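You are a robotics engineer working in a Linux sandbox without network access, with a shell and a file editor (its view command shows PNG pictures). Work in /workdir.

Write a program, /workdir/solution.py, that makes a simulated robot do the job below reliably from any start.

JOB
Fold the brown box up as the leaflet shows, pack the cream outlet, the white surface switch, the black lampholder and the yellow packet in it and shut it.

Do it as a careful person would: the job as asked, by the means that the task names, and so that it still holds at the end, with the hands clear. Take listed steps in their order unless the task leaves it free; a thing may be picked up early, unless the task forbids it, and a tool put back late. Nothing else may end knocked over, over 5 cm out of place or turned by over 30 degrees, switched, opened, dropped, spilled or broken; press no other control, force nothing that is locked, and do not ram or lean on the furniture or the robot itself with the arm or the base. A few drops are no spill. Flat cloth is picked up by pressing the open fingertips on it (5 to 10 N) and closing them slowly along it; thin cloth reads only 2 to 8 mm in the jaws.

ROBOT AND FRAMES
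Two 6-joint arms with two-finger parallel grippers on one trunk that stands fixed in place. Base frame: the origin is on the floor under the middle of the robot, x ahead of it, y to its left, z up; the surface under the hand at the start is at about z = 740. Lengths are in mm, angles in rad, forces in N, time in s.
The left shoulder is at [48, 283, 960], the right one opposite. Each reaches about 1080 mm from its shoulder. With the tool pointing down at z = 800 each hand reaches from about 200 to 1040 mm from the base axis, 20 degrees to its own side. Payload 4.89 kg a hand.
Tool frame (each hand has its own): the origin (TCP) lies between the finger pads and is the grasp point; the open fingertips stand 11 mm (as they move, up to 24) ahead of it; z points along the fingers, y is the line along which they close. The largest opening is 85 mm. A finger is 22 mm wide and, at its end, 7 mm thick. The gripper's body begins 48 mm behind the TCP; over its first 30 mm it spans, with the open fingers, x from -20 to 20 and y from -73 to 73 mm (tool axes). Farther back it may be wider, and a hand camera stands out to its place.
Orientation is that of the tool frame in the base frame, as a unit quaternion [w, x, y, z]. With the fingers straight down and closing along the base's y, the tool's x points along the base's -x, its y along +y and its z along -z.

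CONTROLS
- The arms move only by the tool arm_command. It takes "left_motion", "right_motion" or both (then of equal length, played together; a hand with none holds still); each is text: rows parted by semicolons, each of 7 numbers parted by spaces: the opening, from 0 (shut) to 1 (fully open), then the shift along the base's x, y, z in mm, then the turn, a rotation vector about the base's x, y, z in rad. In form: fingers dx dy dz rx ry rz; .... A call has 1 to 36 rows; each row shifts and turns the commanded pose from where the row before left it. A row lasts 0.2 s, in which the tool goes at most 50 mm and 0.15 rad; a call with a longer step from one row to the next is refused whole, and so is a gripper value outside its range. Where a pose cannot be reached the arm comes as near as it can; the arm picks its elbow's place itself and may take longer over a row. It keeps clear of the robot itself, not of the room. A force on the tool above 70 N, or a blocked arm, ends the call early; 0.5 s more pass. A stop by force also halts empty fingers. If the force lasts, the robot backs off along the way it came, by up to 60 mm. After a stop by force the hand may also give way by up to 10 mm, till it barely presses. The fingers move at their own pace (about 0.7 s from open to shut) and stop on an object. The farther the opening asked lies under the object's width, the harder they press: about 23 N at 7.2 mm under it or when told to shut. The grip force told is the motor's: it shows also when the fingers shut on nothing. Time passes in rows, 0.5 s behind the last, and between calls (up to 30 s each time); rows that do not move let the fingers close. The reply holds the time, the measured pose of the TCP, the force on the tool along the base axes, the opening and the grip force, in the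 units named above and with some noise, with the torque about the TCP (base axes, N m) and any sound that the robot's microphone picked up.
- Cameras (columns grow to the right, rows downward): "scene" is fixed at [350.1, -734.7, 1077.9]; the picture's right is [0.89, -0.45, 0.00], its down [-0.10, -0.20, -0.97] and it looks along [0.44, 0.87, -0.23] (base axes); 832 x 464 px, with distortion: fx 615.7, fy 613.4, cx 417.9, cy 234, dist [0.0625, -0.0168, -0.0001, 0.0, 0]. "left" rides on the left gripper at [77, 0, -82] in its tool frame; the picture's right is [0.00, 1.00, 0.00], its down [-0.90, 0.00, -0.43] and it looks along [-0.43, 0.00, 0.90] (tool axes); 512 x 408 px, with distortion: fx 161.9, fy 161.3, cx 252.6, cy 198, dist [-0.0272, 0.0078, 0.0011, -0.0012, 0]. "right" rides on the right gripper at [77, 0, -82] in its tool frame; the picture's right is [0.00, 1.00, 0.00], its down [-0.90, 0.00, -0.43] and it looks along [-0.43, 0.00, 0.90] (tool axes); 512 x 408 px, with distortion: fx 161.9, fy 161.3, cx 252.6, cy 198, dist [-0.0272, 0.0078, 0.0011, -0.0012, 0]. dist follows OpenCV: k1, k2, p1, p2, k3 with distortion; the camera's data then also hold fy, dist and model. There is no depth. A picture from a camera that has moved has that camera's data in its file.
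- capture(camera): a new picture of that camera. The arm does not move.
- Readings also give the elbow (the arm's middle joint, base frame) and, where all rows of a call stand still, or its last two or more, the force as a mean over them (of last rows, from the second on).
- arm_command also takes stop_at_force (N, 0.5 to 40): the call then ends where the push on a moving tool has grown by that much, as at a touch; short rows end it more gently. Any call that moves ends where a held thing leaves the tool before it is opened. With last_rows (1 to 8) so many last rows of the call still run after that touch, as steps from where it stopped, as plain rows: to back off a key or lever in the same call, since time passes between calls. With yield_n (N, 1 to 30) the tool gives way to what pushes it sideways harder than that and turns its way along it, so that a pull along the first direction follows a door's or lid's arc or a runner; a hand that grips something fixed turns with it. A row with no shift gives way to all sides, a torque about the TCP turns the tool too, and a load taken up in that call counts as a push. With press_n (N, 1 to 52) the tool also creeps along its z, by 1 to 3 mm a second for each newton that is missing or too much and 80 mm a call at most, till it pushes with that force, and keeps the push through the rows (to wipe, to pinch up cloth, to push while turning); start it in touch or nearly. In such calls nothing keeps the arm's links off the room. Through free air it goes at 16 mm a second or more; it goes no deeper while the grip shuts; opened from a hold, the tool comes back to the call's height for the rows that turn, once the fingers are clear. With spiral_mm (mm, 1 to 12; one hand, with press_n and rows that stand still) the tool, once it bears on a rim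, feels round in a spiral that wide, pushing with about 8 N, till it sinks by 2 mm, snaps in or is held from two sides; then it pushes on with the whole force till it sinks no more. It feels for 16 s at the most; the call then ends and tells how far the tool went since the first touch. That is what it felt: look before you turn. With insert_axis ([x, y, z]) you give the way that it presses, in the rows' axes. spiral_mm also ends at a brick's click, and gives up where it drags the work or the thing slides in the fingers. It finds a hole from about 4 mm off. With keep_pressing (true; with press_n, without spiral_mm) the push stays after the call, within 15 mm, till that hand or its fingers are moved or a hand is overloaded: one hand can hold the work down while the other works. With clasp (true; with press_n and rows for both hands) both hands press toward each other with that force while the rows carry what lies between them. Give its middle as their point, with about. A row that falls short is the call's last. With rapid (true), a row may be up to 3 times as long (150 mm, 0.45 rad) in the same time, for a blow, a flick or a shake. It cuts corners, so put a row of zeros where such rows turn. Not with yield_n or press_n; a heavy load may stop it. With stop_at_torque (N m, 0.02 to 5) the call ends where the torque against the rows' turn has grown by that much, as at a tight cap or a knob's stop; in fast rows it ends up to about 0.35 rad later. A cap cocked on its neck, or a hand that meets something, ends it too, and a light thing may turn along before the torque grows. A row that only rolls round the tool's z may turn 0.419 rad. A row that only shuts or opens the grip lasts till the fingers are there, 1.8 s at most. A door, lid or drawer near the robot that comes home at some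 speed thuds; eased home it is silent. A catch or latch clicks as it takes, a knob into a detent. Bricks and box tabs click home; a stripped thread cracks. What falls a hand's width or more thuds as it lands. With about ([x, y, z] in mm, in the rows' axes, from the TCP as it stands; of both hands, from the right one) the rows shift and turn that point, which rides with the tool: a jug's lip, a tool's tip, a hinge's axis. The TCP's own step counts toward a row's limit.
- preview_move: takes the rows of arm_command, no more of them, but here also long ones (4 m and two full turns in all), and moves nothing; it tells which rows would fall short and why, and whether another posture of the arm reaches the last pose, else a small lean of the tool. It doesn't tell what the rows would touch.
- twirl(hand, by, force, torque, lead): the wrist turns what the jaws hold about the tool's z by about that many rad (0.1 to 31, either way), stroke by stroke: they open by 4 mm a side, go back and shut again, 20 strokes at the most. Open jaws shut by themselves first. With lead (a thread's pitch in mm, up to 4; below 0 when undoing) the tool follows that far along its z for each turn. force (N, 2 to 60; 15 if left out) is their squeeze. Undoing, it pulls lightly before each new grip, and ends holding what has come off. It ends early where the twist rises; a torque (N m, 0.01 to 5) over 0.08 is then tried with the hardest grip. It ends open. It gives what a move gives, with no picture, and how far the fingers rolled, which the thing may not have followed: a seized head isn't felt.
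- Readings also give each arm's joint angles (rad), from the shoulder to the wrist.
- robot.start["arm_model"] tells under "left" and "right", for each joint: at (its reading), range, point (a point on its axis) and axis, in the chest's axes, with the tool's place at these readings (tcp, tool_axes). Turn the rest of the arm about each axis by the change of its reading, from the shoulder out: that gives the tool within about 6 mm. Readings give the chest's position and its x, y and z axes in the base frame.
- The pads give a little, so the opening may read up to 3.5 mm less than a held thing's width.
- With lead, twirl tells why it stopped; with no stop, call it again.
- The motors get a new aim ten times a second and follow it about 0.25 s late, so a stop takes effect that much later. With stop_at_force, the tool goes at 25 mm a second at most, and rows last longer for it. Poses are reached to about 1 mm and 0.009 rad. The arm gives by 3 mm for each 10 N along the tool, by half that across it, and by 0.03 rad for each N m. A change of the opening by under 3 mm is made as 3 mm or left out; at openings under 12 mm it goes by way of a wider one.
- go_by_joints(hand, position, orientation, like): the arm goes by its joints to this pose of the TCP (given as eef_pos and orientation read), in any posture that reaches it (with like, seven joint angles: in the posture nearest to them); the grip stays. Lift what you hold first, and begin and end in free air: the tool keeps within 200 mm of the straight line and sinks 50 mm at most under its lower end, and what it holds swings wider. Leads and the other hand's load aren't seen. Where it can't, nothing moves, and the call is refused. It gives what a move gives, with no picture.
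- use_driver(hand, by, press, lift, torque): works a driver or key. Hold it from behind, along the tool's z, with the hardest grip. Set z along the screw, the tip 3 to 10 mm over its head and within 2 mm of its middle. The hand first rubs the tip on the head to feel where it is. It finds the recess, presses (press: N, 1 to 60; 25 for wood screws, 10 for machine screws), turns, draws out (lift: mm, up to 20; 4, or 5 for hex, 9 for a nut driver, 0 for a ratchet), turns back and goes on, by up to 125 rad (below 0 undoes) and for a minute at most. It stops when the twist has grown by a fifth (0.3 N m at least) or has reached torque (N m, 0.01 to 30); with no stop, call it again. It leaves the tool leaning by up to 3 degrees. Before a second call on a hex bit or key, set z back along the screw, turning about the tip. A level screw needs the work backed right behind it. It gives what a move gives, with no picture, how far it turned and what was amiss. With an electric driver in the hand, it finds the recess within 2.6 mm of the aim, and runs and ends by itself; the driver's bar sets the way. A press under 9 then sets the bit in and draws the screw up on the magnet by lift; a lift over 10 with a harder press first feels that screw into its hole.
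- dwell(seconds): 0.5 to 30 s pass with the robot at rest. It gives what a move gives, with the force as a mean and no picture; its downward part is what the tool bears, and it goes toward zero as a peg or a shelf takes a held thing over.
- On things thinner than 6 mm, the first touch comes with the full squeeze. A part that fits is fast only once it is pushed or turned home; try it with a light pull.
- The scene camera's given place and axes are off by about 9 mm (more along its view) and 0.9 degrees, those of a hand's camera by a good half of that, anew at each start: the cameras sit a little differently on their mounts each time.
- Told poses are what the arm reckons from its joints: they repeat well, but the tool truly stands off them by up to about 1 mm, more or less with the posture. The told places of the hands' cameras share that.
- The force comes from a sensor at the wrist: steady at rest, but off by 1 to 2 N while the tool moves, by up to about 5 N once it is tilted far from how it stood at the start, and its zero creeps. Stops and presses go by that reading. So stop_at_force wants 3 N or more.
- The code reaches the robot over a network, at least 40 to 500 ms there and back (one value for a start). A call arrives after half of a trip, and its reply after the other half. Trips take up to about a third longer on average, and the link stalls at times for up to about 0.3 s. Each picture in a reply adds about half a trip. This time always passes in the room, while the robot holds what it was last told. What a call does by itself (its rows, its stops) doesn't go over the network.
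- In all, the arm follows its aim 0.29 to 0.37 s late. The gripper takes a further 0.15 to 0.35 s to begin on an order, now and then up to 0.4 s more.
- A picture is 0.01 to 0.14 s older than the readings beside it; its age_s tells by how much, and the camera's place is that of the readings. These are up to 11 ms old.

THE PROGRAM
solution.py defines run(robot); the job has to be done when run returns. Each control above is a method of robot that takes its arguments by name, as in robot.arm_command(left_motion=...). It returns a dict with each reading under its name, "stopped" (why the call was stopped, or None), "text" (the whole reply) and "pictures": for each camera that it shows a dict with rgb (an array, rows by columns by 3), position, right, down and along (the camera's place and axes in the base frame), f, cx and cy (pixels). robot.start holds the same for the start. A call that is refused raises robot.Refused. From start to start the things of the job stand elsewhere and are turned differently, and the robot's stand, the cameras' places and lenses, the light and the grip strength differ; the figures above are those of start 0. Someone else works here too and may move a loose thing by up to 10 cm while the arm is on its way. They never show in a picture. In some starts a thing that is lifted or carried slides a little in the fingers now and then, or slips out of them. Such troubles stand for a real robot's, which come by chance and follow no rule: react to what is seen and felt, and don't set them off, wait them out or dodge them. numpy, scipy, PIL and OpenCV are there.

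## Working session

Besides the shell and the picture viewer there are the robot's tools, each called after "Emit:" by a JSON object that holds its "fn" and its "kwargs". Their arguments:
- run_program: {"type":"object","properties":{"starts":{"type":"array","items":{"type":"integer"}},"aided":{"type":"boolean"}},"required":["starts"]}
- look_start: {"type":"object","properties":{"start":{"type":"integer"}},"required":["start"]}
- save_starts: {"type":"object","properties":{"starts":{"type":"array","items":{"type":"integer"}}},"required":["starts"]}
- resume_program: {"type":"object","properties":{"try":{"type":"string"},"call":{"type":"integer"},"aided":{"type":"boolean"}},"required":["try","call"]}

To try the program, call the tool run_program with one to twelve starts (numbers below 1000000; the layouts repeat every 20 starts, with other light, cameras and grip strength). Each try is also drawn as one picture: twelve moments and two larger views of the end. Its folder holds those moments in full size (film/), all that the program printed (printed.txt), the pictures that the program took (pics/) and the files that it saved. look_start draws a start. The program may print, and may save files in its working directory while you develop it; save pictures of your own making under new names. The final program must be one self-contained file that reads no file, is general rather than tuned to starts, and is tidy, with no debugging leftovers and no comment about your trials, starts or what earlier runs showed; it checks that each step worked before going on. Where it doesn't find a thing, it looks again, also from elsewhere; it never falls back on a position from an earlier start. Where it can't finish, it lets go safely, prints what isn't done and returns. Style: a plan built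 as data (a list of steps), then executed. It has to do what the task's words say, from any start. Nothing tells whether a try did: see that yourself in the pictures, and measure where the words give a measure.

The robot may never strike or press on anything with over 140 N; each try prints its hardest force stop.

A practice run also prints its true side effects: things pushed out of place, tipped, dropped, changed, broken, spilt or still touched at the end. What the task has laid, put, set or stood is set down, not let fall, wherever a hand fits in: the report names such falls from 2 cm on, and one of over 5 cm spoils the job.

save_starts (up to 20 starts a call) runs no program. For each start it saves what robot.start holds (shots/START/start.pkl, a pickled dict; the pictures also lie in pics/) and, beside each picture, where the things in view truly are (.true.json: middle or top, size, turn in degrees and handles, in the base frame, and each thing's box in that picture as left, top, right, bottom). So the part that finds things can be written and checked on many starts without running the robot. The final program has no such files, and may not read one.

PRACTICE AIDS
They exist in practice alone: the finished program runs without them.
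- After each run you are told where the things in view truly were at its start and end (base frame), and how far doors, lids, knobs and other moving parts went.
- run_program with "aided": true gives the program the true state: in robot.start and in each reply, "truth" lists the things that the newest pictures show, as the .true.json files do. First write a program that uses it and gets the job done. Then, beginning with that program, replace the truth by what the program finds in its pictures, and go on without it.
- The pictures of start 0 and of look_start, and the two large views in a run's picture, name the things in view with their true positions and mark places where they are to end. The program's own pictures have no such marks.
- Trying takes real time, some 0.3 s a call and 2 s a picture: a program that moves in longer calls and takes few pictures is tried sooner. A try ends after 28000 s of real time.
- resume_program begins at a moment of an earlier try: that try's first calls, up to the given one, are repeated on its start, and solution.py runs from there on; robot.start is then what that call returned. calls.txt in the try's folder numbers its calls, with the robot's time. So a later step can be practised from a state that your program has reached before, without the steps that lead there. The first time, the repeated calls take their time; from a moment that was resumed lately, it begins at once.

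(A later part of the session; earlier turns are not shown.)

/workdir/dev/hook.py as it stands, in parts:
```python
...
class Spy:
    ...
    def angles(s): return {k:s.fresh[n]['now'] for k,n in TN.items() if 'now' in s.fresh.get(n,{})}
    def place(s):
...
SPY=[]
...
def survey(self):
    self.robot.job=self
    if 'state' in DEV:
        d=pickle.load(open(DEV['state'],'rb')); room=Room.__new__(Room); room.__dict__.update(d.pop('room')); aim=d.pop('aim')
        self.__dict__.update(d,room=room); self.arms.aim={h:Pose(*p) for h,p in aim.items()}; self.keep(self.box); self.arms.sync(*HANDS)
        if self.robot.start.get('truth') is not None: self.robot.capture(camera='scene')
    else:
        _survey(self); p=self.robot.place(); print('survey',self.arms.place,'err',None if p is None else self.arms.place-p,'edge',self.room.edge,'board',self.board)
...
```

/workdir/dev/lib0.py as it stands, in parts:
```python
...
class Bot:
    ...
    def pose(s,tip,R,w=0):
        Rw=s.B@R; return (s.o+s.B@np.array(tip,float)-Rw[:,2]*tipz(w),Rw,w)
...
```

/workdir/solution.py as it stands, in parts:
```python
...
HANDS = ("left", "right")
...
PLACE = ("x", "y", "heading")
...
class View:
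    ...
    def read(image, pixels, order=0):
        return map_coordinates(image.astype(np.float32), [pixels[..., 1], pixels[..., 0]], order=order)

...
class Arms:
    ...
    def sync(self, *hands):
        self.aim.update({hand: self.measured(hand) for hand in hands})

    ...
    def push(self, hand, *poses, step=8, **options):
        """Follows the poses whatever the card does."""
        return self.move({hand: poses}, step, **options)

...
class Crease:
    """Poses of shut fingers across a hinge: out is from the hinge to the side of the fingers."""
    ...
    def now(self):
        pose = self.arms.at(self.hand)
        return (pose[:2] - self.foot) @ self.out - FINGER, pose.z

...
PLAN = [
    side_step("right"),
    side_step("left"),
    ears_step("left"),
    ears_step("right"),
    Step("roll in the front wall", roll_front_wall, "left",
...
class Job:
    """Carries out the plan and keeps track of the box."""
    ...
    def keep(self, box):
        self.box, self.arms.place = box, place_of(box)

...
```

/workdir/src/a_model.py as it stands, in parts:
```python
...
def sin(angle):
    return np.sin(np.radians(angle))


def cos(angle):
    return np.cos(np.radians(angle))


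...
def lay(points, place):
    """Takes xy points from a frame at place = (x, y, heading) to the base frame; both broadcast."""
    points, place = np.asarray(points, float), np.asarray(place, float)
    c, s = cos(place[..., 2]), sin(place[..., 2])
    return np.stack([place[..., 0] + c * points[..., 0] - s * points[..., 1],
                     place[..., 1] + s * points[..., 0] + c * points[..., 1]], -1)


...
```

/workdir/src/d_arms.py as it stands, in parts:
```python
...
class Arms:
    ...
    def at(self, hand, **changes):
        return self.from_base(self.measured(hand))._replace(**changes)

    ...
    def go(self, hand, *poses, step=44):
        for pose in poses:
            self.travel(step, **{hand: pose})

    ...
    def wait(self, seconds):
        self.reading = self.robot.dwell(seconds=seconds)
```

```bash
cd /workdir && grep -n "^\[4\]" runs/046_start16/trace.txt | head; awk '/\[4\] call 173/{f=1} f' runs/046_start16/trace.txt | head -70 | cut -c1-260; ls runs/046_start16 | head -50
```

```text
150:[4] call 173 350s margin -110
[4] call 173 350s margin -110
174 356s  r(68,-353,229.3 r11 l-0,0 w0) f[0,1,0]  
175 357s  l(-1,-1,130.1 r-0 l-0,-0 w85) f[0,1,0]  
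176 358s  l(-0,0,65.3 r-0 l-0,-0 w85) f[0,1,0]  
177 361s stop_at_force l(0,1,12.6 r-0 l-0,-0 w85) f[-1,0,0]  
178 363s  l(0,1,2.5 r-0 l-0,-0 w86) f[-3,1,10]  
179 370s  l(86,-70,2.1 r23 l-0,-1 w86) f[-3,3,7]  
180 372s  l(86,-71,126.5 r23 l-0,-0 w85) f[-1,1,-1]  
181 373s  l(87,-70,130.5 r23 l0,-0 w85) f[0,1,0]  
182 374s  l(39,-0,170.0 r0 l-0,0 w85) f[0,1,0]  
  183 at [529.3 234.2   2.9] moved [-3.7  9.  -7.1] err [ 0.1 -0.  -0. ]  c0.000 0s
184 376s  l(1,0,129.5 r-0 l0,-0 w85) f[0,1,0]  
185 377s  l(-1,0,65.4 r-0 l-0,0 w85) f[-1,2,1]  
186 380s stop_at_force l(-1,0,12.7 r-0 l-0,0 w85) f[0,2,0]  
187 382s  l(-0,0,2.6 r-0 l-0,0 w86) f[-2,2,10]  
188 387s  l(4,-11,2.4 r8 l-0,0 w86) f[-1,-2,6]  
189 388s  l(3,-10,126.4 r8 l-0,-0 w85) f[-1,1,0]  
190 389s  l(4,-10,130.0 r7 l-0,0 w85) f[0,1,-1]  
191 391s  l(40,-0,170.5 r0 l0,-0 w85) f[0,1,1]  
  192 at [535.3 223.3   7.9] moved [ 2.3 -1.9 -2.1] err [ 0.4  0.1 -0.1]  c0.000 0s
193 396s  l(-204,120,169.6 r-0 l-0,0 w0) f[0,1,-1] r(45,-119,129.0 r135 l0,0 w30) f[0,0,1]  
194 397s  l(-204,18,170.8 r0 l0,-0 w0) f[0,1,0] r(45,-30,130.3 r135 l0,0 w30) f[0,0,0]  
195 399s  r(46,-31,64.3 r135 l-0,-0 w30) f[0,0,1]  
196 401s stop_at_force r(45,-30,12.8 r135 l-0,-0 w30) f[0,0,0]  
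197 404s stop_at_force r(45,-30,2.8 r135 l-0,-0 w30) f[0,0,1]  STOP
198 406s press_n insert_axis keep_pressing r(46,-30,2.3 r135 l-0,-0 w32) f[-6,-5,35]  
  200 at [534.7 223.7   8. ] moved [-0.5  0.4  0.1] err [-0.1  0.2 -0. ]  c0.000 0s
201 407s  l(-205,18,65.2 r-0 l0,-0 w0) f[-1,1,0]  
202 410s stop_at_force l(-205,18,8.6 r-0 l0,-0 w0) f[-1,1,1]  
203 412s  l(-204,18,-0.1 r-0 l0,-0 w0) f[-5,2,18]  
204 415s  l(-195,18,-0.1 r-0 l1,-0 w0) f[-12,0,7]  
205 417s  l(-195,18,-0.1 r-0 l1,-0 w0) f[-12,2,6]  
206 422s  l(-176,18,48.0 r-0 l0,-0 w0) f[0,1,-1]  
207 426s  l(-201,17,-0.3 r-0 l0,-0 w0) f[-1,2,4]  
208 427s  l(-194,17,-0.1 r-0 l1,-0 w0) f[-10,-1,5]  
209 432s  l(-176,17,47.3 r-0 l0,-0 w0) f[0,1,-1]  
210 436s  l(-199,18,-0.2 r-0 l0,-0 w0) f[-21,9,63]  
211 437s  l(-199,18,-0.1 r-0 l0,-0 w0) f[1,0,2]  STOP
212 438s  l(-199,17,129.7 r-0 l0,-0 w0) f[0,1,0]  
213 440s  r(48,-29,129.1 r135 l-0,-0 w30) f[0,0,0]  
214 441s  l(-199,120,129.9 r-0 l0,-0 w0) f[0,1,0] r(48,-120,128.9 r135 l-0,-0 w30) f[0,1,0]  
215 446s  l(56,121,130.0 r-0 l0,-0 w0) f[0,1,0] r(55,-120,130.4 r0 l-0,0 w0) f[0,0,0]  
218 448s  l(-11,80,129.6 r-0 l-0,0 w0) f[0,1,0] r(-11,-80,129.9 r-0 l0,-0 w0) f[0,0,0]  
  220 at [537.2 225.1   7.9] moved [ 2.4  1.4 -0.1] err [ 0.1  0.1 -0.2] Rs89/79 Ls89/80 F1/0 T-10/-0 I8 c0.000 4s
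221 457s  l(-203,119,128.9 r0 l0,-0 w0) f[1,1,0] r(46,-119,130.6 r135 l0,0 w30) f[-1,0,0]  
222 458s  l(-204,18,130.6 r0 l0,0 w0) f[0,1,0] r(45,-30,129.9 r135 l-0,-0 w30) f[0,0,0]  
223 460s  r(45,-30,64.4 r135 l0,-0 w30) f[0,0,0]  
224 463s stop_at_force r(44,-30,13.1 r135 l0,0 w30) f[0,0,1]  
225 465s stop_at_force r(45,-30,3.0 r135 l0,0 w30) f[0,0,2]  STOP
226 467s press_n insert_axis keep_pressing r(45,-29,2.1 r135 l0,0 w32) f[-6,-2,35]  
  228 at [536.9 225.4   8. ] moved [-0.3  0.3  0.1] err [-0.2  0.4 -0. ] Rs89/79 Ls89/80 I8/-0 c0.000 0s
229 469s  l(-204,18,65.5 r-0 l0,0 w0) f[-1,1,0]  
230 472s stop_at_force l(-205,18,9.1 r-0 l0,0 w0) f[-1,0,1]  
231 474s  l(-204,18,0.1 r-0 l0,0 w0) f[-2,4,16]  
232 476s  l(-195,18,-0.1 r0 l0,0 w0) f[-10,4,4]  
233 478s  l(-195,18,-0.2 r-0 l0,0 w0) f[-9,1,4]  
234 483s  l(-176,18,48.5 r0 l-0,-0 w0) f[0,2,-1] T3 
235 487s  l(-200,17,-0.4 r0 l-0,-0 w0) f[0,2,2]  
236 488s  l(-194,17,-0.1 r0 l0,-0 w0) f[1,0,1]  STOP
237 490s  l(-194,18,129.9 r0 l0,-0 w0) f[0,1,0]  
238 491s  r(47,-29,129.0 r135 l0,0 w30) f[0,0,-1]  
239 492s  l(-193,120,129.5 r0 l0,-0 w0) f[-1,1,0] r(47,-120,129.1 r135 l0,-0 w30) f[0,1,0]  
240 498s  l(54,120,129.6 r0 l0,-0 w0) f[0,2,0] r(55,-120,128.9 r-0 l0,0 w0) f[0,0,0]  
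243 499s  l(-11,79,130.3 r0 l-0,-0 w0) f[0,2,0] r(-10,-80,130.1 r0 l0,0 w0) f[1,0,0]  
  245 at [539.1 225.9   7.9] moved [ 2.2  0.5 -0.1] err [ 0.1 -0.1 -0.1] Rs89/79 Ls89/80 F1/0 T-7/3 I6 c0.000 4s
246 508s  l(-203,120,130.0 r0 l-0,0 w0) f[0,2,0] r(46,-119,130.6 r135 l0,0 w30) f[0,0,0]  
247 510s  l(-204,18,130.1 r0 l-0,-0 w0) f[-1,1,-1] r(44,-30,129.7 r135 l-0,-0 w30) f[0,0,0]  
248 511s  r(45,-30,64.3 r135 l-0,-0 w30) f[0,0,1]  
249 514s stop_at_force r(46,-29,12.9 r135 l-0,-0 w30) f[0,0,0]  
250 516s stop_at_force r(46,-29,2.8 r135 l-0,-0 w30) f[0,0,2]  STOP
calls.txt
film
film.png
look0035.pkl
look0057.pkl
look0066.pkl
look0088.pkl
look0099.pkl
look0107.pkl
look0135.pkl
look0144.pkl
look0172.pkl
look0183.pkl
look0192.pkl
look0200.pkl
look0220.pkl
look0228.pkl
look0245.pkl
look0253.pkl
look0266.pkl
look0274.pkl
look0287.pkl
look0295.pkl
look0308.pkl
pics
printed.txt
solution.py
state0.pkl
state1.pkl
state2.pkl
state3.pkl
state4.pkl
trace.txt
```

```bash
cd /workdir && grep -E "^(20[3-9]|21[01]|23[1-6])[ :]" runs/046_start16/calls.txt | cut -c1-900; head -5 runs/046_start16/calls.txt | cut -c1-300; cat runs/046_start16/printed.txt | cut -c1-220 | tail -40; sed -n '/^251/,$p' runs/046_start16/trace.txt | grep -E "^[0-9]+ [0-9]+s +l\(-[12][0-9][0-9],1[0-9]," | cut -c1-120
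```

```text
203 412.5 s arm_command
204 415.4 s arm_command
205 416.8 s arm_command
206 421.9 s arm_command
207 425.6 s arm_command
208 427.4 s arm_command
209 432.5 s arm_command
210 436.1 s arm_command
211 436.8 s arm_command
231 473.7 s arm_command
232 476.5 s arm_command
233 478.0 s arm_command
234 483.1 s arm_command
235 486.7 s arm_command
236 488.1 s arm_command
1 1.3 s arm_command
2 3.5 s arm_command
3 3.5 s capture
4 3.6 s capture
5 5.7 s arm_command
survey [526.3 266.   -8.3] err [ 0.3  0.3 -0.3] edge 275 board [508.  -13.  -93.2]
[0] call 27 47s margin 6
  57 at [527.2 267.3  -8.3] moved [ 1.   1.4 -0. ] err [ 0.2  0.2 -0.3] Rs79/79 c0.000 1s
done: raise the right side
[1] call 58 115s margin 7
  88 at [527.8 267.6  -8.2] moved [ 0.6  0.5 -0.1] err [-0.1  0.1 -0.2] Ls81/80 c0.000 1s
done: raise the left side
[2] call 89 182s margin -29
  99 at [466.3 303.5 -11.4] moved [ 5.3 -4.2 -1.4] err [ 0.3  0.3 -0. ]  c0.000 0s
  135 at [466.5 305.1 -11.2] moved [ 0.5  1.7 -0.1] err [ 0.2  0.3 -0.2] Lf88/88 Lb88/87 c0.000 2s
done: turn in the left ears
[3] call 136 275s margin 31
  172 at [467.2 305.2 -11. ] moved [0.4 0.5 0.2] err [0.1 0.  0. ] Rf89/88 Rb89/88 c0.000 2s
done: turn in the right ears
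[4] call 173 350s margin -110
  183 at [529.3 234.2   2.9] moved [-3.7  9.  -7.1] err [ 0.1 -0.  -0. ]  c0.000 0s
  192 at [535.3 223.3   7.9] moved [ 2.3 -1.9 -2.1] err [ 0.4  0.1 -0.1]  c0.000 0s
roll in the front wall: stopped in row 1 (left hand): the force on the tool passed its limit at 70 N (the readings are from after the stop); the commanded pose is now the measured one
  220 at [537.2 225.1   7.9] moved [ 2.4  1.4 -0.1] err [ 0.1  0.1 -0.2] Rs89/79 Ls89/80 F1/0 T-10/-0 I8 c0.000 4s
roll in the front wall: stopped in row 4 (left hand): the force on the tool passed its limit at 70 N (the readings are from after the stop); the commanded pose is now the measured one
  245 at [539.1 225.9   7.9] moved [ 2.2  0.5 -0.1] err [ 0.1 -0.1 -0.1] Rs89/79 Ls89/80 F1/0 T-7/3 I6 c0.000 4s
roll in the front wall: stopped in row 5 (left hand): the force on the tool passed its limit at 70 N (the readings are from after the stop); the commanded pose is now the measured one
  266 at [540.1 226.3   7.9] moved [ 1.1  0.2 -0.1] err [ 0.  -0.3 -0.1] Rs89/79 Ls89/80 F1/0 T-9/3 I10 c0.000 4s
roll in the front wall: stopped in row 6 (left hand): the force on the tool passed its limit at 75 N (the readings are from after the stop); the commanded pose is now the measured one
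  287 at [540.9 227.    8. ] moved [ 1.1  0.3 -0. ] err [ 0.  -0.2 -0.1] Rs89/79 Ls89/80 F1/0 T-10/3 I11 c0.000 4s
roll in the front wall: stopped in row 6 (left hand): the force on the tool passed its limit at 70 N (the readings are from after the stop); the commanded pose is now the measured one
  308 at [541.6 227.7   8.1] moved [ 0.9  0.2 -0. ] err [0.2 0.  0. ] Rs89/79 Ls89/80 F1/0 T-9/3 I10 c0.000 4s
stopped: it does not work
not done: roll in the front wall, raise the back wall, lay the lid down, fold the flap, fold the left wing, fold the right wing, stand the lid up, pack the cream outlet, pack the white surface switch, pack the black lamp
254 521s  l(-204,18,64.5 r0 l-0,0 w0) f[0,1,-1]  
256 526s  l(-203,17,-0.3 r0 l0,0 w0) f[-4,2,18]  
257 527s  l(-201,17,-0.2 r0 l-0,-0 w0) f[-2,2,11]  STOP
259 530s  l(-201,18,129.9 r0 l-0,0 w0) f[0,1,0]  
268 550s  l(-205,18,130.9 r-0 l0,0 w0) f[-1,1,0] r(45,-30,130.1 r135 l-0,-0 w30) f[0,0,0]  
275 561s  l(-204,18,64.7 r-0 l0,0 w0) f[0,2,1]  
277 566s  l(-204,18,-0.2 r-0 l0,0 w0) f[-5,2,19]  
278 568s  l(-199,17,0.0 r-0 l0,0 w0) f[0,1,0]  STOP
279 569s  l(-199,18,129.3 r0 l0,0 w0) f[0,0,0]  
289 590s  l(-204,17,130.4 r-0 l-0,-0 w0) f[-1,2,0] r(45,-30,130.2 r135 l-0,-0 w30) f[0,0,0]  
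296 601s  l(-203,18,64.4 r-0 l-0,-0 w0) f[0,1,1]  
298 606s  l(-203,19,-0.1 r-0 l-0,-0 w0) f[-5,3,19]  
299 608s  l(-197,18,-0.2 r-0 l-0,-0 w0) f[1,1,2]  STOP
300 610s  l(-197,18,129.1 r-0 l-0,-0 w0) f[0,2,0]  
```

```bash
cd /workdir && cat dev/x1.py | head -40; cat > dev/xb.sh <<'EOF'
#!/bin/bash
# xb.sh TRY STEP CALL FILE : experiment FILE (defines exp(job, step)) from call CALL of TRY, with the job state of STEP
cd /workdir; d=$(ls -d runs/$1*)
cat src/*.py > solution.py
echo "DEV=dict(first=$2,call=$3,state='/workdir/$d/state$2.pkl')" >> solution.py; cat dev/hook.py >> solution.py
cat >> solution.py <<EOT
def run(robot):
    S=Spy(robot); SPY.append(S); job=Job(S); job.survey()
    for h in HANDS: job.arms.aim[h]=job.arms.aim[h]._replace(width=float(np.clip(robot.start[h+'_grip_width'],0,85)) if robot.start[h+'_grip_width']>2 else 0)
    job.arms.sync(*HANDS); job.robot.capture(camera='scene'); p=S.place()
    if p is not None: job.keep(job.box|dict(zip(PLACE,p)))
    print('place',job.arms.place)
    try: exp(job,PLAN[$2])
    except Failed as e: print('failed',e)
EOT
cat $4 >> solution.py
python -c "exec(open('solution.py').read())"; echo resume $d call $3
EOF
chmod +x dev/xb.sh
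cat > dev/x2.py <<'EOF'
def exp(job, step):
    arms, hand = job.arms, 'left'
    c = Crease(job, step, "front wall", 102.6)
    def show(tag):
        r=arms.reading; print(tag, np.round(c.now(),2).tolist(), np.round(r['left_ft_force'],1).tolist(), np.round(r['left_joint angles'],3).tolist(), r['stopped'])
    show('start')
    arms.push(hand, c(125,8), step=3, still=2); show('out')
    arms.push(hand, c(125,-5), step=3, still=2); show('down')
    z=c.now()[1]
    arms.push(hand, c(125,z-0.5), step=3, still=2); show('ease')
    for o in np.arange(123,103,-2.):
        try: arms.push(hand, c(o,z-0.5), step=3); show(o)
        except Failed as e: show('stop'); break
EOF
dev/xb.sh 046 4 202 dev/x2.py
```

```text
def exp(job, step):
    arms, hand, S = job.arms, step.hand, job.robot
    (name, fold), = step.folds.items(); L=48.8
    c = Crease(job, step, name, L); job.pin(step); S.capture(camera=hand)
    def say():
        p=arms.at(hand); f=np.array(arms.reading[hand+'_ft_force'],float); f[:2]=lay(f[:2],(0,0,-arms.place[2]))
        S.capture(camera=hand); a=S.angles().get(name)
        return f"| y{p.y:.1f} z{p.z:.1f} l{p.lean_y:.1f} N{f[1]:.0f} V{f[2]:.1f} a{a} slip{p.z-L*sin(a):.1f} "
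    for bite,dz,still,stp in [(5.5,0,0,5),(5.5,0,0,5),(5.5,0,4,5),(5.5,-2,4,5),(9,0,4,5),(9,-2,4,5),(9,-2,4,2),(12,-2,4,5),(9,1.5,4,5)]:
        arms.go(hand,c(L+8,10)); arms.touch(hand,c(L+8,-4)); z=arms.at(hand).z
        W=lambda a,b,dz=0:c(L-b-L*(1-cos(a)),z+dz+L*sin(a))
        o=f"b{bite} dz{dz} s{still} st{stp} z0={z:.1f} "
        if still:
            arms.push(hand,W(0,-4,dz),W(0,bite,dz),step=3,still=still); o+=say()
            arms.push(hand,W(4,bite),W(8,bite),W(12,bite),step=stp,still=1); o+=say()
        else:
            arms.push(hand,W(0,-0.5),step=3,still=2)
            arms.push(hand,W(0,bite),W(0,bite),W(4,bite),W(8,bite),W(12,bite),step=stp,still=1); o+=say()
        arms.wait(2); o+=say()
        arms.push(hand,W(3,0),W(3,-8),step=5); print(o)
    raise SystemExit
PLAN[1]=PLAN[1]._replace(action=exp)
_r2=run
def run(robot):
    try: _r2(robot)
    except SystemExit: pass
resume runs/046_start16 call 202
```

Emit:
{"fn": "resume_program", "kwargs": {"try": "046_start16", "call": 202, "aided": true}}

```text
start 16: the program ran to its end; ended at 422 s after 11 calls; force stops 1, the hardest at 70 N; side effects: set box is still touched; picture: runs/047_start16/film.png
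truly, at the start (base frame, mm): brown box middle [526.0, 266.0, 741.0], turned -98.0 degrees; cream outlet middle [453.0, -52.0, 765.0], turned 86.0 degrees; brown box inside top [528.0, 266.0, 743.0], turned -98.0 degrees; white surface switch middle [459.0, 39.0, 763.0], turned 86.0 degrees; black lampholder middle [557.0, -60.0, 766.0], turned 86.0 degrees; yellow packet middle [564.0, 32.0, 761.0], turned 86.0 degrees; card box leaflet middle [753.0, -126.0, 873.0], turned -96.0 degrees; brown box left side middle [543.0, 381.0, 741.0], turned to 0.0 degrees (shut 90.0, open 0.0); small black board middle [506.0, -11.0, 745.0], turned 86.0 degrees; brown box left back ear middle [647.0, 365.0, 741.0], turned to 0.0 degrees (shut 90.0, open 0.0); brown box left front ear middle [436.0, 396.0, 741.0], turned to -0.0 degrees (shut 90.0, open 0.0); brown box back wall middle [631.0, 251.0, 741.0], turned to -0.0 degrees (shut 90.0, open 0.0); brown box left lid wing middle [749.0, 340.0, 741.0], turned to 0.0 degrees (shut 90.0, open 0.0); white face plate middle [590.0, -445.0, 757.0], turned -90.0 degrees; brown box front wall middle [421.0, 281.0, 741.0], turned to -0.0 degrees (shut 90.0, open 0.0); blue work t-shirt middle [823.0, 574.0, 790.0], its own corners (two of the hem, then the upper outer ends) [[922.0, 531.0, 746.0], [890.0, 549.0, 745.0], [921.0, 614.0, 774.0], [920.0, 599.0, 748.0]], the middle of its top edge [765.0, 596.0, 822.0], 12% lying open
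truly, at the end (base frame, mm): brown box middle [536.0, 224.0, 741.0], turned -82.0 degrees; cream outlet middle [453.0, -52.0, 765.0], turned 86.0 degrees; brown box inside top [537.0, 224.0, 743.0], turned -82.0 degrees; white surface switch middle [459.0, 39.0, 763.0], turned 86.0 degrees; black lampholder middle [557.0, -60.0, 766.0], turned 86.0 degrees; yellow packet middle [564.0, 32.0, 761.0], turned 86.0 degrees; brown box right back ear middle [624.0, 167.0, 771.0], turned to 87.9 degrees (shut 90.0, open 0.0); brown box inner wall middle [376.0, 202.0, 742.0], turned to -0.0 degrees (shut 90.0, open 0.0); brown box back wall middle [641.0, 239.0, 741.0], turned to -0.0 degrees (shut 90.0, open 0.0); brown box wall top middle [403.0, 205.0, 742.0], turned to -0.0 degrees (shut 90.0, open 0.0); brown box right side middle [549.0, 129.0, 766.0], turned to 79.1 degrees (shut 90.0, open 0.0); brown box left back ear middle [605.0, 303.0, 770.0], turned to 86.9 degrees (shut 90.0, open 0.0); brown box front wall middle [430.0, 209.0, 742.0], turned to 0.0 degrees (shut 90.0, open 0.0); brown box right front ear middle [466.0, 146.0, 771.0], turned to 87.4 degrees (shut 90.0, open 0.0); brown box left side middle [522.0, 319.0, 766.0], turned to 80.2 degrees (shut 90.0, open 0.0); brown box left front ear middle [448.0, 279.0, 771.0], turned to 87.6 degrees (shut 90.0, open 0.0)
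truly, parts that move: brown box left side turns from 90 (shut) to 0 (open) degrees: 0 at the start, 0 to 135.1 on the way, 80.2 at the end; brown box left back ear turns from 90 (shut) to 0 (open) degrees: 0 at the start, -1.5 to 155 on the way, 86.9 at the end; brown box left front ear turns from 90 (shut) to 0 (open) degrees: -0 at the start, -1.5 to 156 on the way, 87.6 at the end; brown box back wall turns from 90 (shut) to 0 (open) degrees: -0 at the start, -0 to -0 on the way, -0 at the end; brown box left lid wing turns from 90 (shut) to 0 (open) degrees: 0 at the start, 0 to 0 on the way, 0 at the end; brown box front wall turns from 90 (shut) to 0 (open) degrees: -0 at the start, -0 to -0 on the way, 0 at the end; brown box wall top turns from 90 (shut) to 0 (open) degrees: -0 at the start, -0 to -0 on the way, -0 at the end; brown box lid turns from 90 (shut) to 0 (open) degrees: -0 at the start, -0 to -0 on the way, -0 at the end
place [535.  223.6   8. ]
start [112.36, 8.7] [-0.7, 0.7, 1.0] [0.25, 0.164, 0.0, 2.601, 2.761, 1.571, 0.387] None
out [124.54, 8.1] [-0.6, 1.1, -0.5] [0.265, 0.152, 0.0, 2.623, 2.772, 1.571, 0.403] None
down [124.14, -0.1] [-2.5, 3.6, 15.6] [0.265, 0.19, 0.0, 2.628, 2.817, 1.573, 0.403] None
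ease [124.25, -0.1] [1.2, 2.2, 2.8] [0.265, 0.188, 0.0, 2.63, 2.817, 1.573, 0.403] None
123.0 [122.54, -0.3] [-3.7, 0.9, 8.6] [0.264, 0.192, 0.0, 2.625, 2.813, 1.571, 0.401] None
121.0 [119.66, -0.2] [-1.2, 1.1, 6.0] [0.26, 0.194, 0.0, 2.62, 2.812, 1.571, 0.398] None
119.0 [118.18, -0.1] [-2.6, 0.8, 6.3] [0.255, 0.195, 0.0, 2.62, 2.815, 1.569, 0.393] None
117.0 [115.31, -0.4] [-14.3, 5.5, 48.5] [0.248, 0.199, 0.0, 2.616, 2.819, 1.566, 0.387] None
115.0 [113.96, -0.2] [-5.2, 2.7, 24.2] [0.248, 0.201, 0.0, 2.613, 2.817, 1.566, 0.387] None
stop [113.53, -0.4] [-0.3, 1.4, 4.6] [0.25, 0.201, 0.0, 2.613, 2.815, 1.567, 0.387] stopped in row 1 (left hand): the force on the tool passed its limit at 70 N (the readings are from after the stop); the commanded pose is now the measured one
```

```bash
cd /workdir && cat > dev/x2.py <<'EOF'
def exp(job, step):
    arms, hand, S = job.arms, 'left', job.robot
    c = Crease(job, step, "front wall", 102.6); L=102.6
    links = np.array([49.3, 6.5, 46.8])
    def say():
        o,z=c.now(); f=np.array(arms.reading[hand+'_ft_force'],float); f[:2]=lay(f[:2],(0,0,-arms.place[2]))
        S.capture(camera=hand); A=S.angles(); a=np.array([A.get(k,np.nan) for k in ('front wall','wall top','inner wall')])
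        return f"| o{o:.1f} z{z:.1f} N{-f[0]:.0f} V{f[2]:.1f} {a} slip{z-sin(np.cumsum(a))@links:.1f} "
    for bite,stp,lean in [(3.5,5,0),(5,5,0),(5,10,0),(6.5,5,0),(6.5,10,0),(8,10,0),(5,5,-2),(5,5,2)]:
      try:
        c.pose=c.pose._replace(lean_x=lean)
        arms.go(hand,c(L+2.5,10)); arms.push(hand,c(L+2.5,-3),step=3,still=2); z=c.now()[1]
        W=lambda a,b:c(L*cos(a)-b,z+L*sin(a))
        o=f"b{bite} st{stp} l{lean} "+say()[:28]
        arms.push(hand,c(L-bite,-2),step=3,still=2); o+=say()[:28]
        arms.push(hand,W(0,bite),W(5,bite),W(10,bite),step=stp,still=2); o+=say()
        arms.wait(2); o+=say()
        arms.push(hand,W(3,0),W(3,-8),step=5); print(o)
      except Failed as e: print(o,'failed')
EOF
dev/xb.sh 046 4 202 dev/x2.py
```

```text
resume runs/046_start16 call 202
```

Emit:
{"fn": "resume_program", "kwargs": {"try": "046_start16", "call": 202, "aided": true}}

```text
start 16: the program crashed; ended at 414 s after 4 calls; force stops 1, the hardest at 82 N; side effects: set box is still touched; picture: runs/048_start16/film.png
truly, at the start (base frame, mm): brown box middle [526.0, 266.0, 741.0], turned -98.0 degrees; cream outlet middle [453.0, -52.0, 765.0], turned 86.0 degrees; brown box inside top [528.0, 266.0, 743.0], turned -98.0 degrees; white surface switch middle [459.0, 39.0, 763.0], turned 86.0 degrees; black lampholder middle [557.0, -60.0, 766.0], turned 86.0 degrees; yellow packet middle [564.0, 32.0, 761.0], turned 86.0 degrees; card box leaflet middle [753.0, -126.0, 873.0], turned -96.0 degrees; brown box left side middle [543.0, 381.0, 741.0], turned to 0.0 degrees (shut 90.0, open 0.0); small black board middle [506.0, -11.0, 745.0], turned 86.0 degrees; brown box left back ear middle [647.0, 365.0, 741.0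], turned to 0.0 degrees (shut 90.0, open 0.0); brown box left front ear middle [436.0, 396.0, 741.0], turned to -0.0 degrees (shut 90.0, open 0.0); brown box back wall middle [631.0, 251.0, 741.0], turned to -0.0 degrees (shut 90.0, open 0.0); brown box left lid wing middle [749.0, 340.0, 741.0], turned to 0.0 degrees (shut 90.0, open 0.0); white face plate middle [590.0, -445.0, 757.0], turned -90.0 degrees; brown box front wall middle [421.0, 281.0, 741.0], turned to -0.0 degrees (shut 90.0, open 0.0); blue work t-shirt middle [823.0, 574.0, 790.0], its own corners (two of the hem, then the upper outer ends) [[922.0, 531.0, 746.0], [890.0, 549.0, 745.0], [921.0, 614.0, 774.0], [920.0, 599.0, 748.0]], the middle of its top edge [765.0, 596.0, 822.0], 12% lying open
truly, at the end (base frame, mm): brown box middle [535.0, 224.0, 741.0], turned -82.0 degrees; cream outlet middle [453.0, -52.0, 765.0], turned 86.0 degrees; brown box inside top [537.0, 224.0, 743.0], turned -82.0 degrees; white surface switch middle [459.0, 39.0, 763.0], turned 86.0 degrees; black lampholder middle [557.0, -60.0, 766.0], turned 86.0 degrees; yellow packet middle [564.0, 32.0, 761.0], turned 86.0 degrees; brown box inner wall middle [375.0, 202.0, 742.0], turned to -0.0 degrees (shut 90.0, open 0.0); brown box right back ear middle [623.0, 166.0, 771.0], turned to 87.9 degrees (shut 90.0, open 0.0); brown box wall top middle [402.0, 205.0, 742.0], turned to -0.0 degrees (shut 90.0, open 0.0); brown box back wall middle [641.0, 239.0, 742.0], turned to 0.0 degrees (shut 90.0, open 0.0); brown box right side middle [549.0, 129.0, 766.0], turned to 79.1 degrees (shut 90.0, open 0.0); brown box front wall middle [430.0, 209.0, 742.0], turned to 0.0 degrees (shut 90.0, open 0.0); brown box left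 back ear middle [605.0, 303.0, 770.0], turned to 86.9 degrees (shut 90.0, open 0.0); brown box left front ear middle [447.0, 279.0, 771.0], turned to 87.6 degrees (shut 90.0, open 0.0); brown box right front ear middle [466.0, 146.0, 771.0], turned to 87.4 degrees (shut 90.0, open 0.0); brown box left side middle [522.0, 319.0, 766.0], turned to 80.2 degrees (shut 90.0, open 0.0)
truly, parts that move: brown box left side turns from 90 (shut) to 0 (open) degrees: 0 at the start, 0 to 80.2 on the way, 80.2 at the end; brown box left back ear turns from 90 (shut) to 0 (open) degrees: 0 at the start, 0 to 86.9 on the way, 86.9 at the end; brown box left front ear turns from 90 (shut) to 0 (open) degrees: -0 at the start, -0 to 87.6 on the way, 87.6 at the end; brown box back wall turns from 90 (shut) to 0 (open) degrees: -0 at the start, -0 to -0 on the way, 0 at the end; brown box left lid wing turns from 90 (shut) to 0 (open) degrees: 0 at the start, 0 to 0 on the way, 0 at the end; brown box front wall turns from 90 (shut) to 0 (open) degrees: -0 at the start, -0 to -0 on the way, 0 at the end; brown box right back ear turns from 90 (shut) to 0 (open) degrees: 87.9 at the start, 87.9 to 87.9 on the way, 87.9 at the end; brown box inner wall turns from 90 (shut) to 0 (open) degrees: -0 at the start, -0 to -0 on the way, -0 at the end
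place [535.  223.6   8. ]
Traceback (most recent call last):
  File "solution.py", line 1312, in exp
    arms.go(hand,c(L+2.5,10)); arms.push(hand,c(L+2.5,-3),step=3,still=2); z=c.now()[1]
                               ~~~~~~~~~^^^^^^^^^^^^^^^^^^^^^^^^^^^^^^^^^
  File "solution.py", line 544, in push
    return self.move({hand: poses}, step, **options)
           ~~~~~~~~~^^^^^^^^^^^^^^^^^^^^^^^^^^^^^^^^
  File "solution.py", line 518, in move
    raise Failed(stop)
<run_path>.Failed: stopped in row 7 (left hand): the force on the tool passed its limit at 82 N (the readings are from after the stop); the commanded pose is now the measured one

During handling of the above exception, another exception occurred:

Traceback (most recent call last):
  File "solution.py", line 1299, in run
    try: exp(job,PLAN[4])
         ~~~^^^^^^^^^^^^^
  File "solution.py", line 1319, in exp
    except Failed as e: print(o,'failed')
                              ^
UnboundLocalError: cannot access local variable 'o' where it is not associated with a value
```

```bash
cd /workdir && cat > dev/x2.py <<'EOF'
def exp(job, step):
    arms, hand, S = job.arms, 'left', job.robot
    c = Crease(job, step, "front wall", 102.6); L=102.6
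    for out,lx,ly,w,dz in [(115,0,0,0,-3),(115,0,0,0,-1),(115,3,0,0,-3),(115,-3,0,0,-3),(115,0,3,0,-3),(115,0,0,14,-3),(135,0,0,0,-3),(106,0,0,0,-3),(115,0,0,0,-5),(115,0,0,0,-3)]:
      o=f"out{out} l{lx},{ly} w{w} dz{dz}: "
      try:
        c.pose=c.pose._replace(lean_x=lx,lean_y=ly,width=w)
        arms.go(hand,c(out,10)); arms.push(hand,c(out,dz),step=3)
        for k in range(6):
            o+=f" {arms.reading[hand+'_ft_force'][2]:.0f}/{c.now()[1]:.1f}/{arms.reading[hand+'_grip_width']:.0f}"
            arms.push(hand,c(out,dz+0.06*(k%2==0)),step=3)
        arms.wait(1); o+=f" mean {arms.reading[hand+'_ft_force'][2]:.0f}"
      except Failed as e: o+=' '+str(e)[:85]
      print(o); arms.sync(hand); arms.push(hand,arms.at(hand,z=10))
EOF
dev/xb.sh 046 4 202 dev/x2.py
```

```text
resume runs/046_start16 call 202
```

Emit:
{"fn": "resume_program", "kwargs": {"try": "046_start16", "call": 202, "aided": true}}

```text
start 16: the program ran to its end; ended at 518 s after 102 calls; force stops 0; side effects: set box is still touched; picture: runs/049_start16/film.png
truly, at the start (base frame, mm): brown box middle [526.0, 266.0, 741.0], turned -98.0 degrees; cream outlet middle [453.0, -52.0, 765.0], turned 86.0 degrees; brown box inside top [528.0, 266.0, 743.0], turned -98.0 degrees; white surface switch middle [459.0, 39.0, 763.0], turned 86.0 degrees; black lampholder middle [557.0, -60.0, 766.0], turned 86.0 degrees; yellow packet middle [564.0, 32.0, 761.0], turned 86.0 degrees; card box leaflet middle [753.0, -126.0, 873.0], turned -96.0 degrees; brown box left side middle [543.0, 381.0, 741.0], turned to 0.0 degrees (shut 90.0, open 0.0); small black board middle [506.0, -11.0, 745.0], turned 86.0 degrees; brown box left back ear middle [647.0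, 365.0, 741.0], turned to 0.0 degrees (shut 90.0, open 0.0); brown box left front ear middle [436.0, 396.0, 741.0], turned to -0.0 degrees (shut 90.0, open 0.0); brown box back wall middle [631.0, 251.0, 741.0], turned to -0.0 degrees (shut 90.0, open 0.0); brown box left lid wing middle [749.0, 340.0, 741.0], turned to 0.0 degrees (shut 90.0, open 0.0); white face plate middle [590.0, -445.0, 757.0], turned -90.0 degrees; brown box front wall middle [421.0, 281.0, 741.0], turned to -0.0 degrees (shut 90.0, open 0.0); blue work t-shirt middle [823.0, 574.0, 790.0], its own corners (two of the hem, then the upper outer ends) [[922.0, 531.0, 746.0], [890.0, 549.0, 745.0], [921.0, 614.0, 774.0], [920.0, 599.0, 748.0]], the middle of its top edge [765.0, 596.0, 822.0], 12% lying open
truly, at the end (base frame, mm): brown box middle [537.0, 225.0, 741.0], turned -82.0 degrees; cream outlet middle [453.0, -52.0, 765.0], turned 86.0 degrees; brown box inside top [538.0, 225.0, 743.0], turned -82.0 degrees; white surface switch middle [459.0, 39.0, 763.0], turned 86.0 degrees; black lampholder middle [557.0, -60.0, 766.0], turned 86.0 degrees; yellow packet middle [564.0, 32.0, 761.0], turned 86.0 degrees; brown box right back ear middle [625.0, 168.0, 771.0], turned to 87.9 degrees (shut 90.0, open 0.0); brown box inner wall middle [377.0, 202.0, 742.0], turned to -0.0 degrees (shut 90.0, open 0.0); brown box back wall middle [642.0, 240.0, 741.0], turned to 0.0 degrees (shut 90.0, open 0.0); brown box right side middle [550.0, 130.0, 766.0], turned to 79.1 degrees (shut 90.0, open 0.0); brown box wall top middle [404.0, 206.0, 742.0], turned to -0.0 degrees (shut 90.0, open 0.0); brown box left back ear middle [606.0, 304.0, 770.0], turned to 86.8 degrees (shut 90.0, open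 0.0); brown box front wall middle [431.0, 210.0, 742.0], turned to 0.0 degrees (shut 90.0, open 0.0); brown box right front ear middle [467.0, 147.0, 771.0], turned to 87.4 degrees (shut 90.0, open 0.0); brown box left side middle [523.0, 320.0, 766.0], turned to 80.2 degrees (shut 90.0, open 0.0); brown box left front ear middle [449.0, 280.0, 771.0], turned to 87.6 degrees (shut 90.0, open 0.0)
truly, parts that move: brown box left side turns from 90 (shut) to 0 (open) degrees: 0 at the start, 0 to 80.2 on the way, 80.2 at the end; brown box left back ear turns from 90 (shut) to 0 (open) degrees: 0 at the start, 0 to 86.9 on the way, 86.8 at the end; brown box left front ear turns from 90 (shut) to 0 (open) degrees: -0 at the start, -0 to 87.6 on the way, 87.6 at the end; brown box back wall turns from 90 (shut) to 0 (open) degrees: -0 at the start, -0 to -0 on the way, 0 at the end; brown box left lid wing turns from 90 (shut) to 0 (open) degrees: 0 at the start, 0 to 0 on the way, 0 at the end; brown box front wall turns from 90 (shut) to 0 (open) degrees: -0 at the start, -0 to -0 on the way, 0 at the end; brown box right back ear turns from 90 (shut) to 0 (open) degrees: 87.9 at the start, 87.9 to 87.9 on the way, 87.9 at the end; brown box inner wall turns from 90 (shut) to 0 (open) degrees: -0 at the start, -0 to -0 on the way, -0 at the end
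place [535.  223.6   8. ]
out115 l0,0 w0 dz-3:  8/-0.3/0 8/-0.3/0 8/-0.3/0 8/-0.3/0 8/-0.3/0 8/-0.3/0 mean 8
out115 l0,0 w0 dz-1:  5/-0.1/0 5/-0.1/0 5/-0.1/0 5/-0.1/0 5/-0.1/0 5/-0.1/0 mean 5
out115 l3,0 w0 dz-3:  9/0.2/0 9/0.2/0 9/0.2/0 9/0.2/0 9/0.2/0 10/0.2/0 mean 9
out115 l-3,0 w0 dz-3:  8/0.3/0 8/0.3/0 8/0.3/0 8/0.3/0 8/0.3/0 8/0.3/0 mean 8
out115 l0,3 w0 dz-3:  11/-0.1/0 9/-0.1/0 9/-0.1/0 9/-0.1/0 9/-0.1/0 9/-0.1/0 mean 9
out115 l0,0 w14 dz-3:  9/-0.1/14 9/-0.1/14 9/-0.1/14 9/-0.1/14 9/-0.1/14 9/-0.1/14 mean 9
out135 l0,0 w0 dz-3:  8/-0.2/0 9/-0.2/0 9/-0.2/0 9/-0.2/0 9/-0.2/0 9/-0.2/0 mean 9
out106 l0,0 w0 dz-3:  8/-0.4/0 10/-0.4/0 9/-0.4/0 10/-0.4/0 9/-0.4/0 9/-0.4/0 mean 9
out115 l0,0 w0 dz-5:  15/-0.1/0 15/-0.1/0 15/-0.1/0 15/-0.1/0 15/-0.1/0 15/-0.1/0 mean 15
out115 l0,0 w0 dz-3:  9/-0.1/0 9/-0.1/0 9/-0.1/0 9/-0.1/0 9/-0.1/0 9/-0.1/0 mean 9
```

```bash
cd /workdir && cat > dev/x2.py <<'EOF'
def exp(job, step):
    arms, hand, S = job.arms, 'left', job.robot
    c = Crease(job, step, "front wall", 102.6); L=102.6
    for lx,w,dz in [(0,0,-0.7),(-2.5,0,-0.7),(2.5,0,-0.7),(0,14,-0.7),(0,0,-3),(-2.5,0,-3)]:
     o=f"l{lx} w{w} dz{dz}: "
     for rep in range(3):
      try:
        c.pose=c.pose._replace(lean_x=lx,width=w)
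        arms.go(hand,c(130,5)); arms.push(hand,c(130,dz),step=3,still=2)
        for out in (124,118,112):
            arms.push(hand,c(out,dz),step=3); f=arms.reading[hand+'_ft_force']
            o+=f" {f[0]:.0f},{f[2]:.0f}/{c.now()[1]:.1f}"
      except Failed as e: o+=' STOP'+str(e)[68:78]
      o+=' |'; arms.sync(hand); arms.push(hand,arms.at(hand,z=5))
     print(o)
EOF
dev/xb.sh 046 4 202 dev/x2.py
```

```text
resume runs/046_start16 call 202
```

Emit:
{"fn": "resume_program", "kwargs": {"try": "046_start16", "call": 202, "aided": true}}

```text
start 16: the program ran to its end; ended at 500 s after 73 calls; force stops 9, the hardest at 119 N; side effects: set box is still touched; picture: runs/050_start16/film.png
truly, at the start (base frame, mm): brown box middle [526.0, 266.0, 741.0], turned -98.0 degrees; cream outlet middle [453.0, -52.0, 765.0], turned 86.0 degrees; brown box inside top [528.0, 266.0, 743.0], turned -98.0 degrees; white surface switch middle [459.0, 39.0, 763.0], turned 86.0 degrees; black lampholder middle [557.0, -60.0, 766.0], turned 86.0 degrees; yellow packet middle [564.0, 32.0, 761.0], turned 86.0 degrees; card box leaflet middle [753.0, -126.0, 873.0], turned -96.0 degrees; brown box left side middle [543.0, 381.0, 741.0], turned to 0.0 degrees (shut 90.0, open 0.0); small black board middle [506.0, -11.0, 745.0], turned 86.0 degrees; brown box left back ear middle [647.0, 365.0, 741.0], turned to 0.0 degrees (shut 90.0, open 0.0); brown box left front ear middle [436.0, 396.0, 741.0], turned to -0.0 degrees (shut 90.0, open 0.0); brown box back wall middle [631.0, 251.0, 741.0], turned to -0.0 degrees (shut 90.0, open 0.0); brown box left lid wing middle [749.0, 340.0, 741.0], turned to 0.0 degrees (shut 90.0, open 0.0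); white face plate middle [590.0, -445.0, 757.0], turned -90.0 degrees; brown box front wall middle [421.0, 281.0, 741.0], turned to -0.0 degrees (shut 90.0, open 0.0); blue work t-shirt middle [823.0, 574.0, 790.0], its own corners (two of the hem, then the upper outer ends) [[922.0, 531.0, 746.0], [890.0, 549.0, 745.0], [921.0, 614.0, 774.0], [920.0, 599.0, 748.0]], the middle of its top edge [765.0, 596.0, 822.0], 12% lying open
truly, at the end (base frame, mm): brown box middle [537.0, 222.0, 742.0], turned -82.0 degrees; cream outlet middle [453.0, -52.0, 765.0], turned 86.0 degrees; brown box inside top [539.0, 223.0, 743.0], turned -82.0 degrees; white surface switch middle [459.0, 39.0, 763.0], turned 86.0 degrees; black lampholder middle [557.0, -60.0, 766.0], turned 86.0 degrees; yellow packet middle [564.0, 32.0, 761.0], turned 86.0 degrees; brown box right back ear middle [625.0, 165.0, 771.0], turned to 87.9 degrees (shut 90.0, open 0.0); brown box inner wall middle [377.0, 200.0, 742.0], turned to -0.0 degrees (shut 90.0, open 0.0); brown box back wall middle [643.0, 237.0, 742.0], turned to -0.0 degrees (shut 90.0, open 0.0); brown box right side middle [551.0, 127.0, 766.0], turned to 79.1 degrees (shut 90.0, open 0.0); brown box wall top middle [404.0, 204.0, 742.0], turned to -0.0 degrees (shut 90.0, open 0.0); brown box left back ear middle [607.0, 302.0, 770.0], turned to 86.9 degrees (shut 90.0, open 0.0); brown box front wall middle [432.0, 208.0, 742.0], turned to 0.0 degrees (shut 90.0, open 0.0); brown box right front ear middle [468.0, 145.0, 771.0], turned to 87.4 degrees (shut 90.0, open 0.0); brown box left side middle [524.0, 317.0, 766.0], turned to 80.2 degrees (shut 90.0, open 0.0); brown box left front ear middle [449.0, 277.0, 771.0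], turned to 87.6 degrees (shut 90.0, open 0.0)
truly, parts that move: brown box left side turns from 90 (shut) to 0 (open) degrees: 0 at the start, 0 to 80.2 on the way, 80.2 at the end; brown box left back ear turns from 90 (shut) to 0 (open) degrees: 0 at the start, 0 to 86.9 on the way, 86.9 at the end; brown box left front ear turns from 90 (shut) to 0 (open) degrees: -0 at the start, -0 to 87.6 on the way, 87.6 at the end; brown box back wall turns from 90 (shut) to 0 (open) degrees: -0 at the start, -0 to -0 on the way, -0 at the end; brown box left lid wing turns from 90 (shut) to 0 (open) degrees: 0 at the start, 0 to 0 on the way, 0 at the end; brown box front wall turns from 90 (shut) to 0 (open) degrees: -0 at the start, -0 to -0 on the way, 0 at the end; brown box right back ear turns from 90 (shut) to 0 (open) degrees: 87.9 at the start, 87.9 to 87.9 on the way, 87.9 at the end; brown box inner wall turns from 90 (shut) to 0 (open) degrees: -0 at the start, -0 to -0 on the way, -0 at the end
place [535.  223.6   8. ]
l0 w0 dz-0.7:  -3,6/-0.4 STOP at 110 N  | -1,2/-0.1 -5,12/-0.3 -2,6/-0.1 | 0,0/-0.1 -0,-0/-0.1 -2,4/-0.3 |
l-2.5 w0 dz-0.7:  -3,12/0.2 -1,1/0.3 -4,10/0.4 | STOP at 75 N ( | STOP at 119 N  |
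l2.5 w0 dz-0.7:  -2,7/0.1 STOP at 85 N ( | -5,12/0.1 -1,4/0.1 -3,8/0.2 | STOP at 70 N ( |
l0 w14 dz-0.7:  -0,0/0.1 -1,0/0.0 -1,-0/0.0 | -10,29/-0.2 -1,2/0.0 -4,11/0.0 | -1,0/0.0 -0,0/-0.1 0,-0/0.0 |
failed stopped in row 1 (left hand): the force on the tool passed its limit at 70 N (the readings are from after the stop); the commanded pose is now the measured one
```

```bash
cd /workdir
cat > dev/x2.py <<'EOF'
def exp(job, step):
    arms, hand, S = job.arms, 'left', job.robot
    c = Crease(job, step, "front wall", 102.6); L=102.6
    links = np.array([49.3, 6.5, 46.8])
    def say():
        o,z=c.now(); f=np.array(arms.reading[hand+'_ft_force'],float); f[:2]=lay(f[:2],(0,0,-arms.place[2]))
        S.capture(camera=hand); A=S.angles(); a=np.array([A.get(k,np.nan) for k in ('front wall','wall top','inner wall')])
        return f"| o{o:.1f} z{z:.1f} N{-f[0]:.0f} V{f[2]:.1f} {a} slip{z-sin(np.cumsum(a))@links:.1f} "
    for bite,stp,lean in [(3.5,5,0),(5,5,0),(5,10,0),(6.5,5,0),(6.5,10,0),(8,10,0),(5,5,-2),(5,5,2)]:
      o=f"b{bite} st{stp} l{lean} "
      try:
        c.pose=c.pose._replace(lean_x=lean)
        arms.go(hand,c(L+3,4)); arms.push(hand,c(L+3,-2),step=1,still=2); z=c.now()[1]
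        W=lambda a,b:c(L*cos(a)-b,z+L*sin(a))
        arms.push(hand,c(L+3,z),c(L-bite,z),step=1,still=2); o+=say()[:25]
        arms.push(hand,W(5,bite),W(10,bite),step=stp,still=2); o+=say()
        arms.wait(2); o+=say()
        arms.push(hand,W(3,0),W(3,-8),step=5); print(o)
      except Failed as e: print(o,'failed',str(e)[60:80]); arms.sync(hand)
EOF
dev/xb.sh 046 4 202 dev/x2.py
```

```text
resume runs/046_start16 call 202
```

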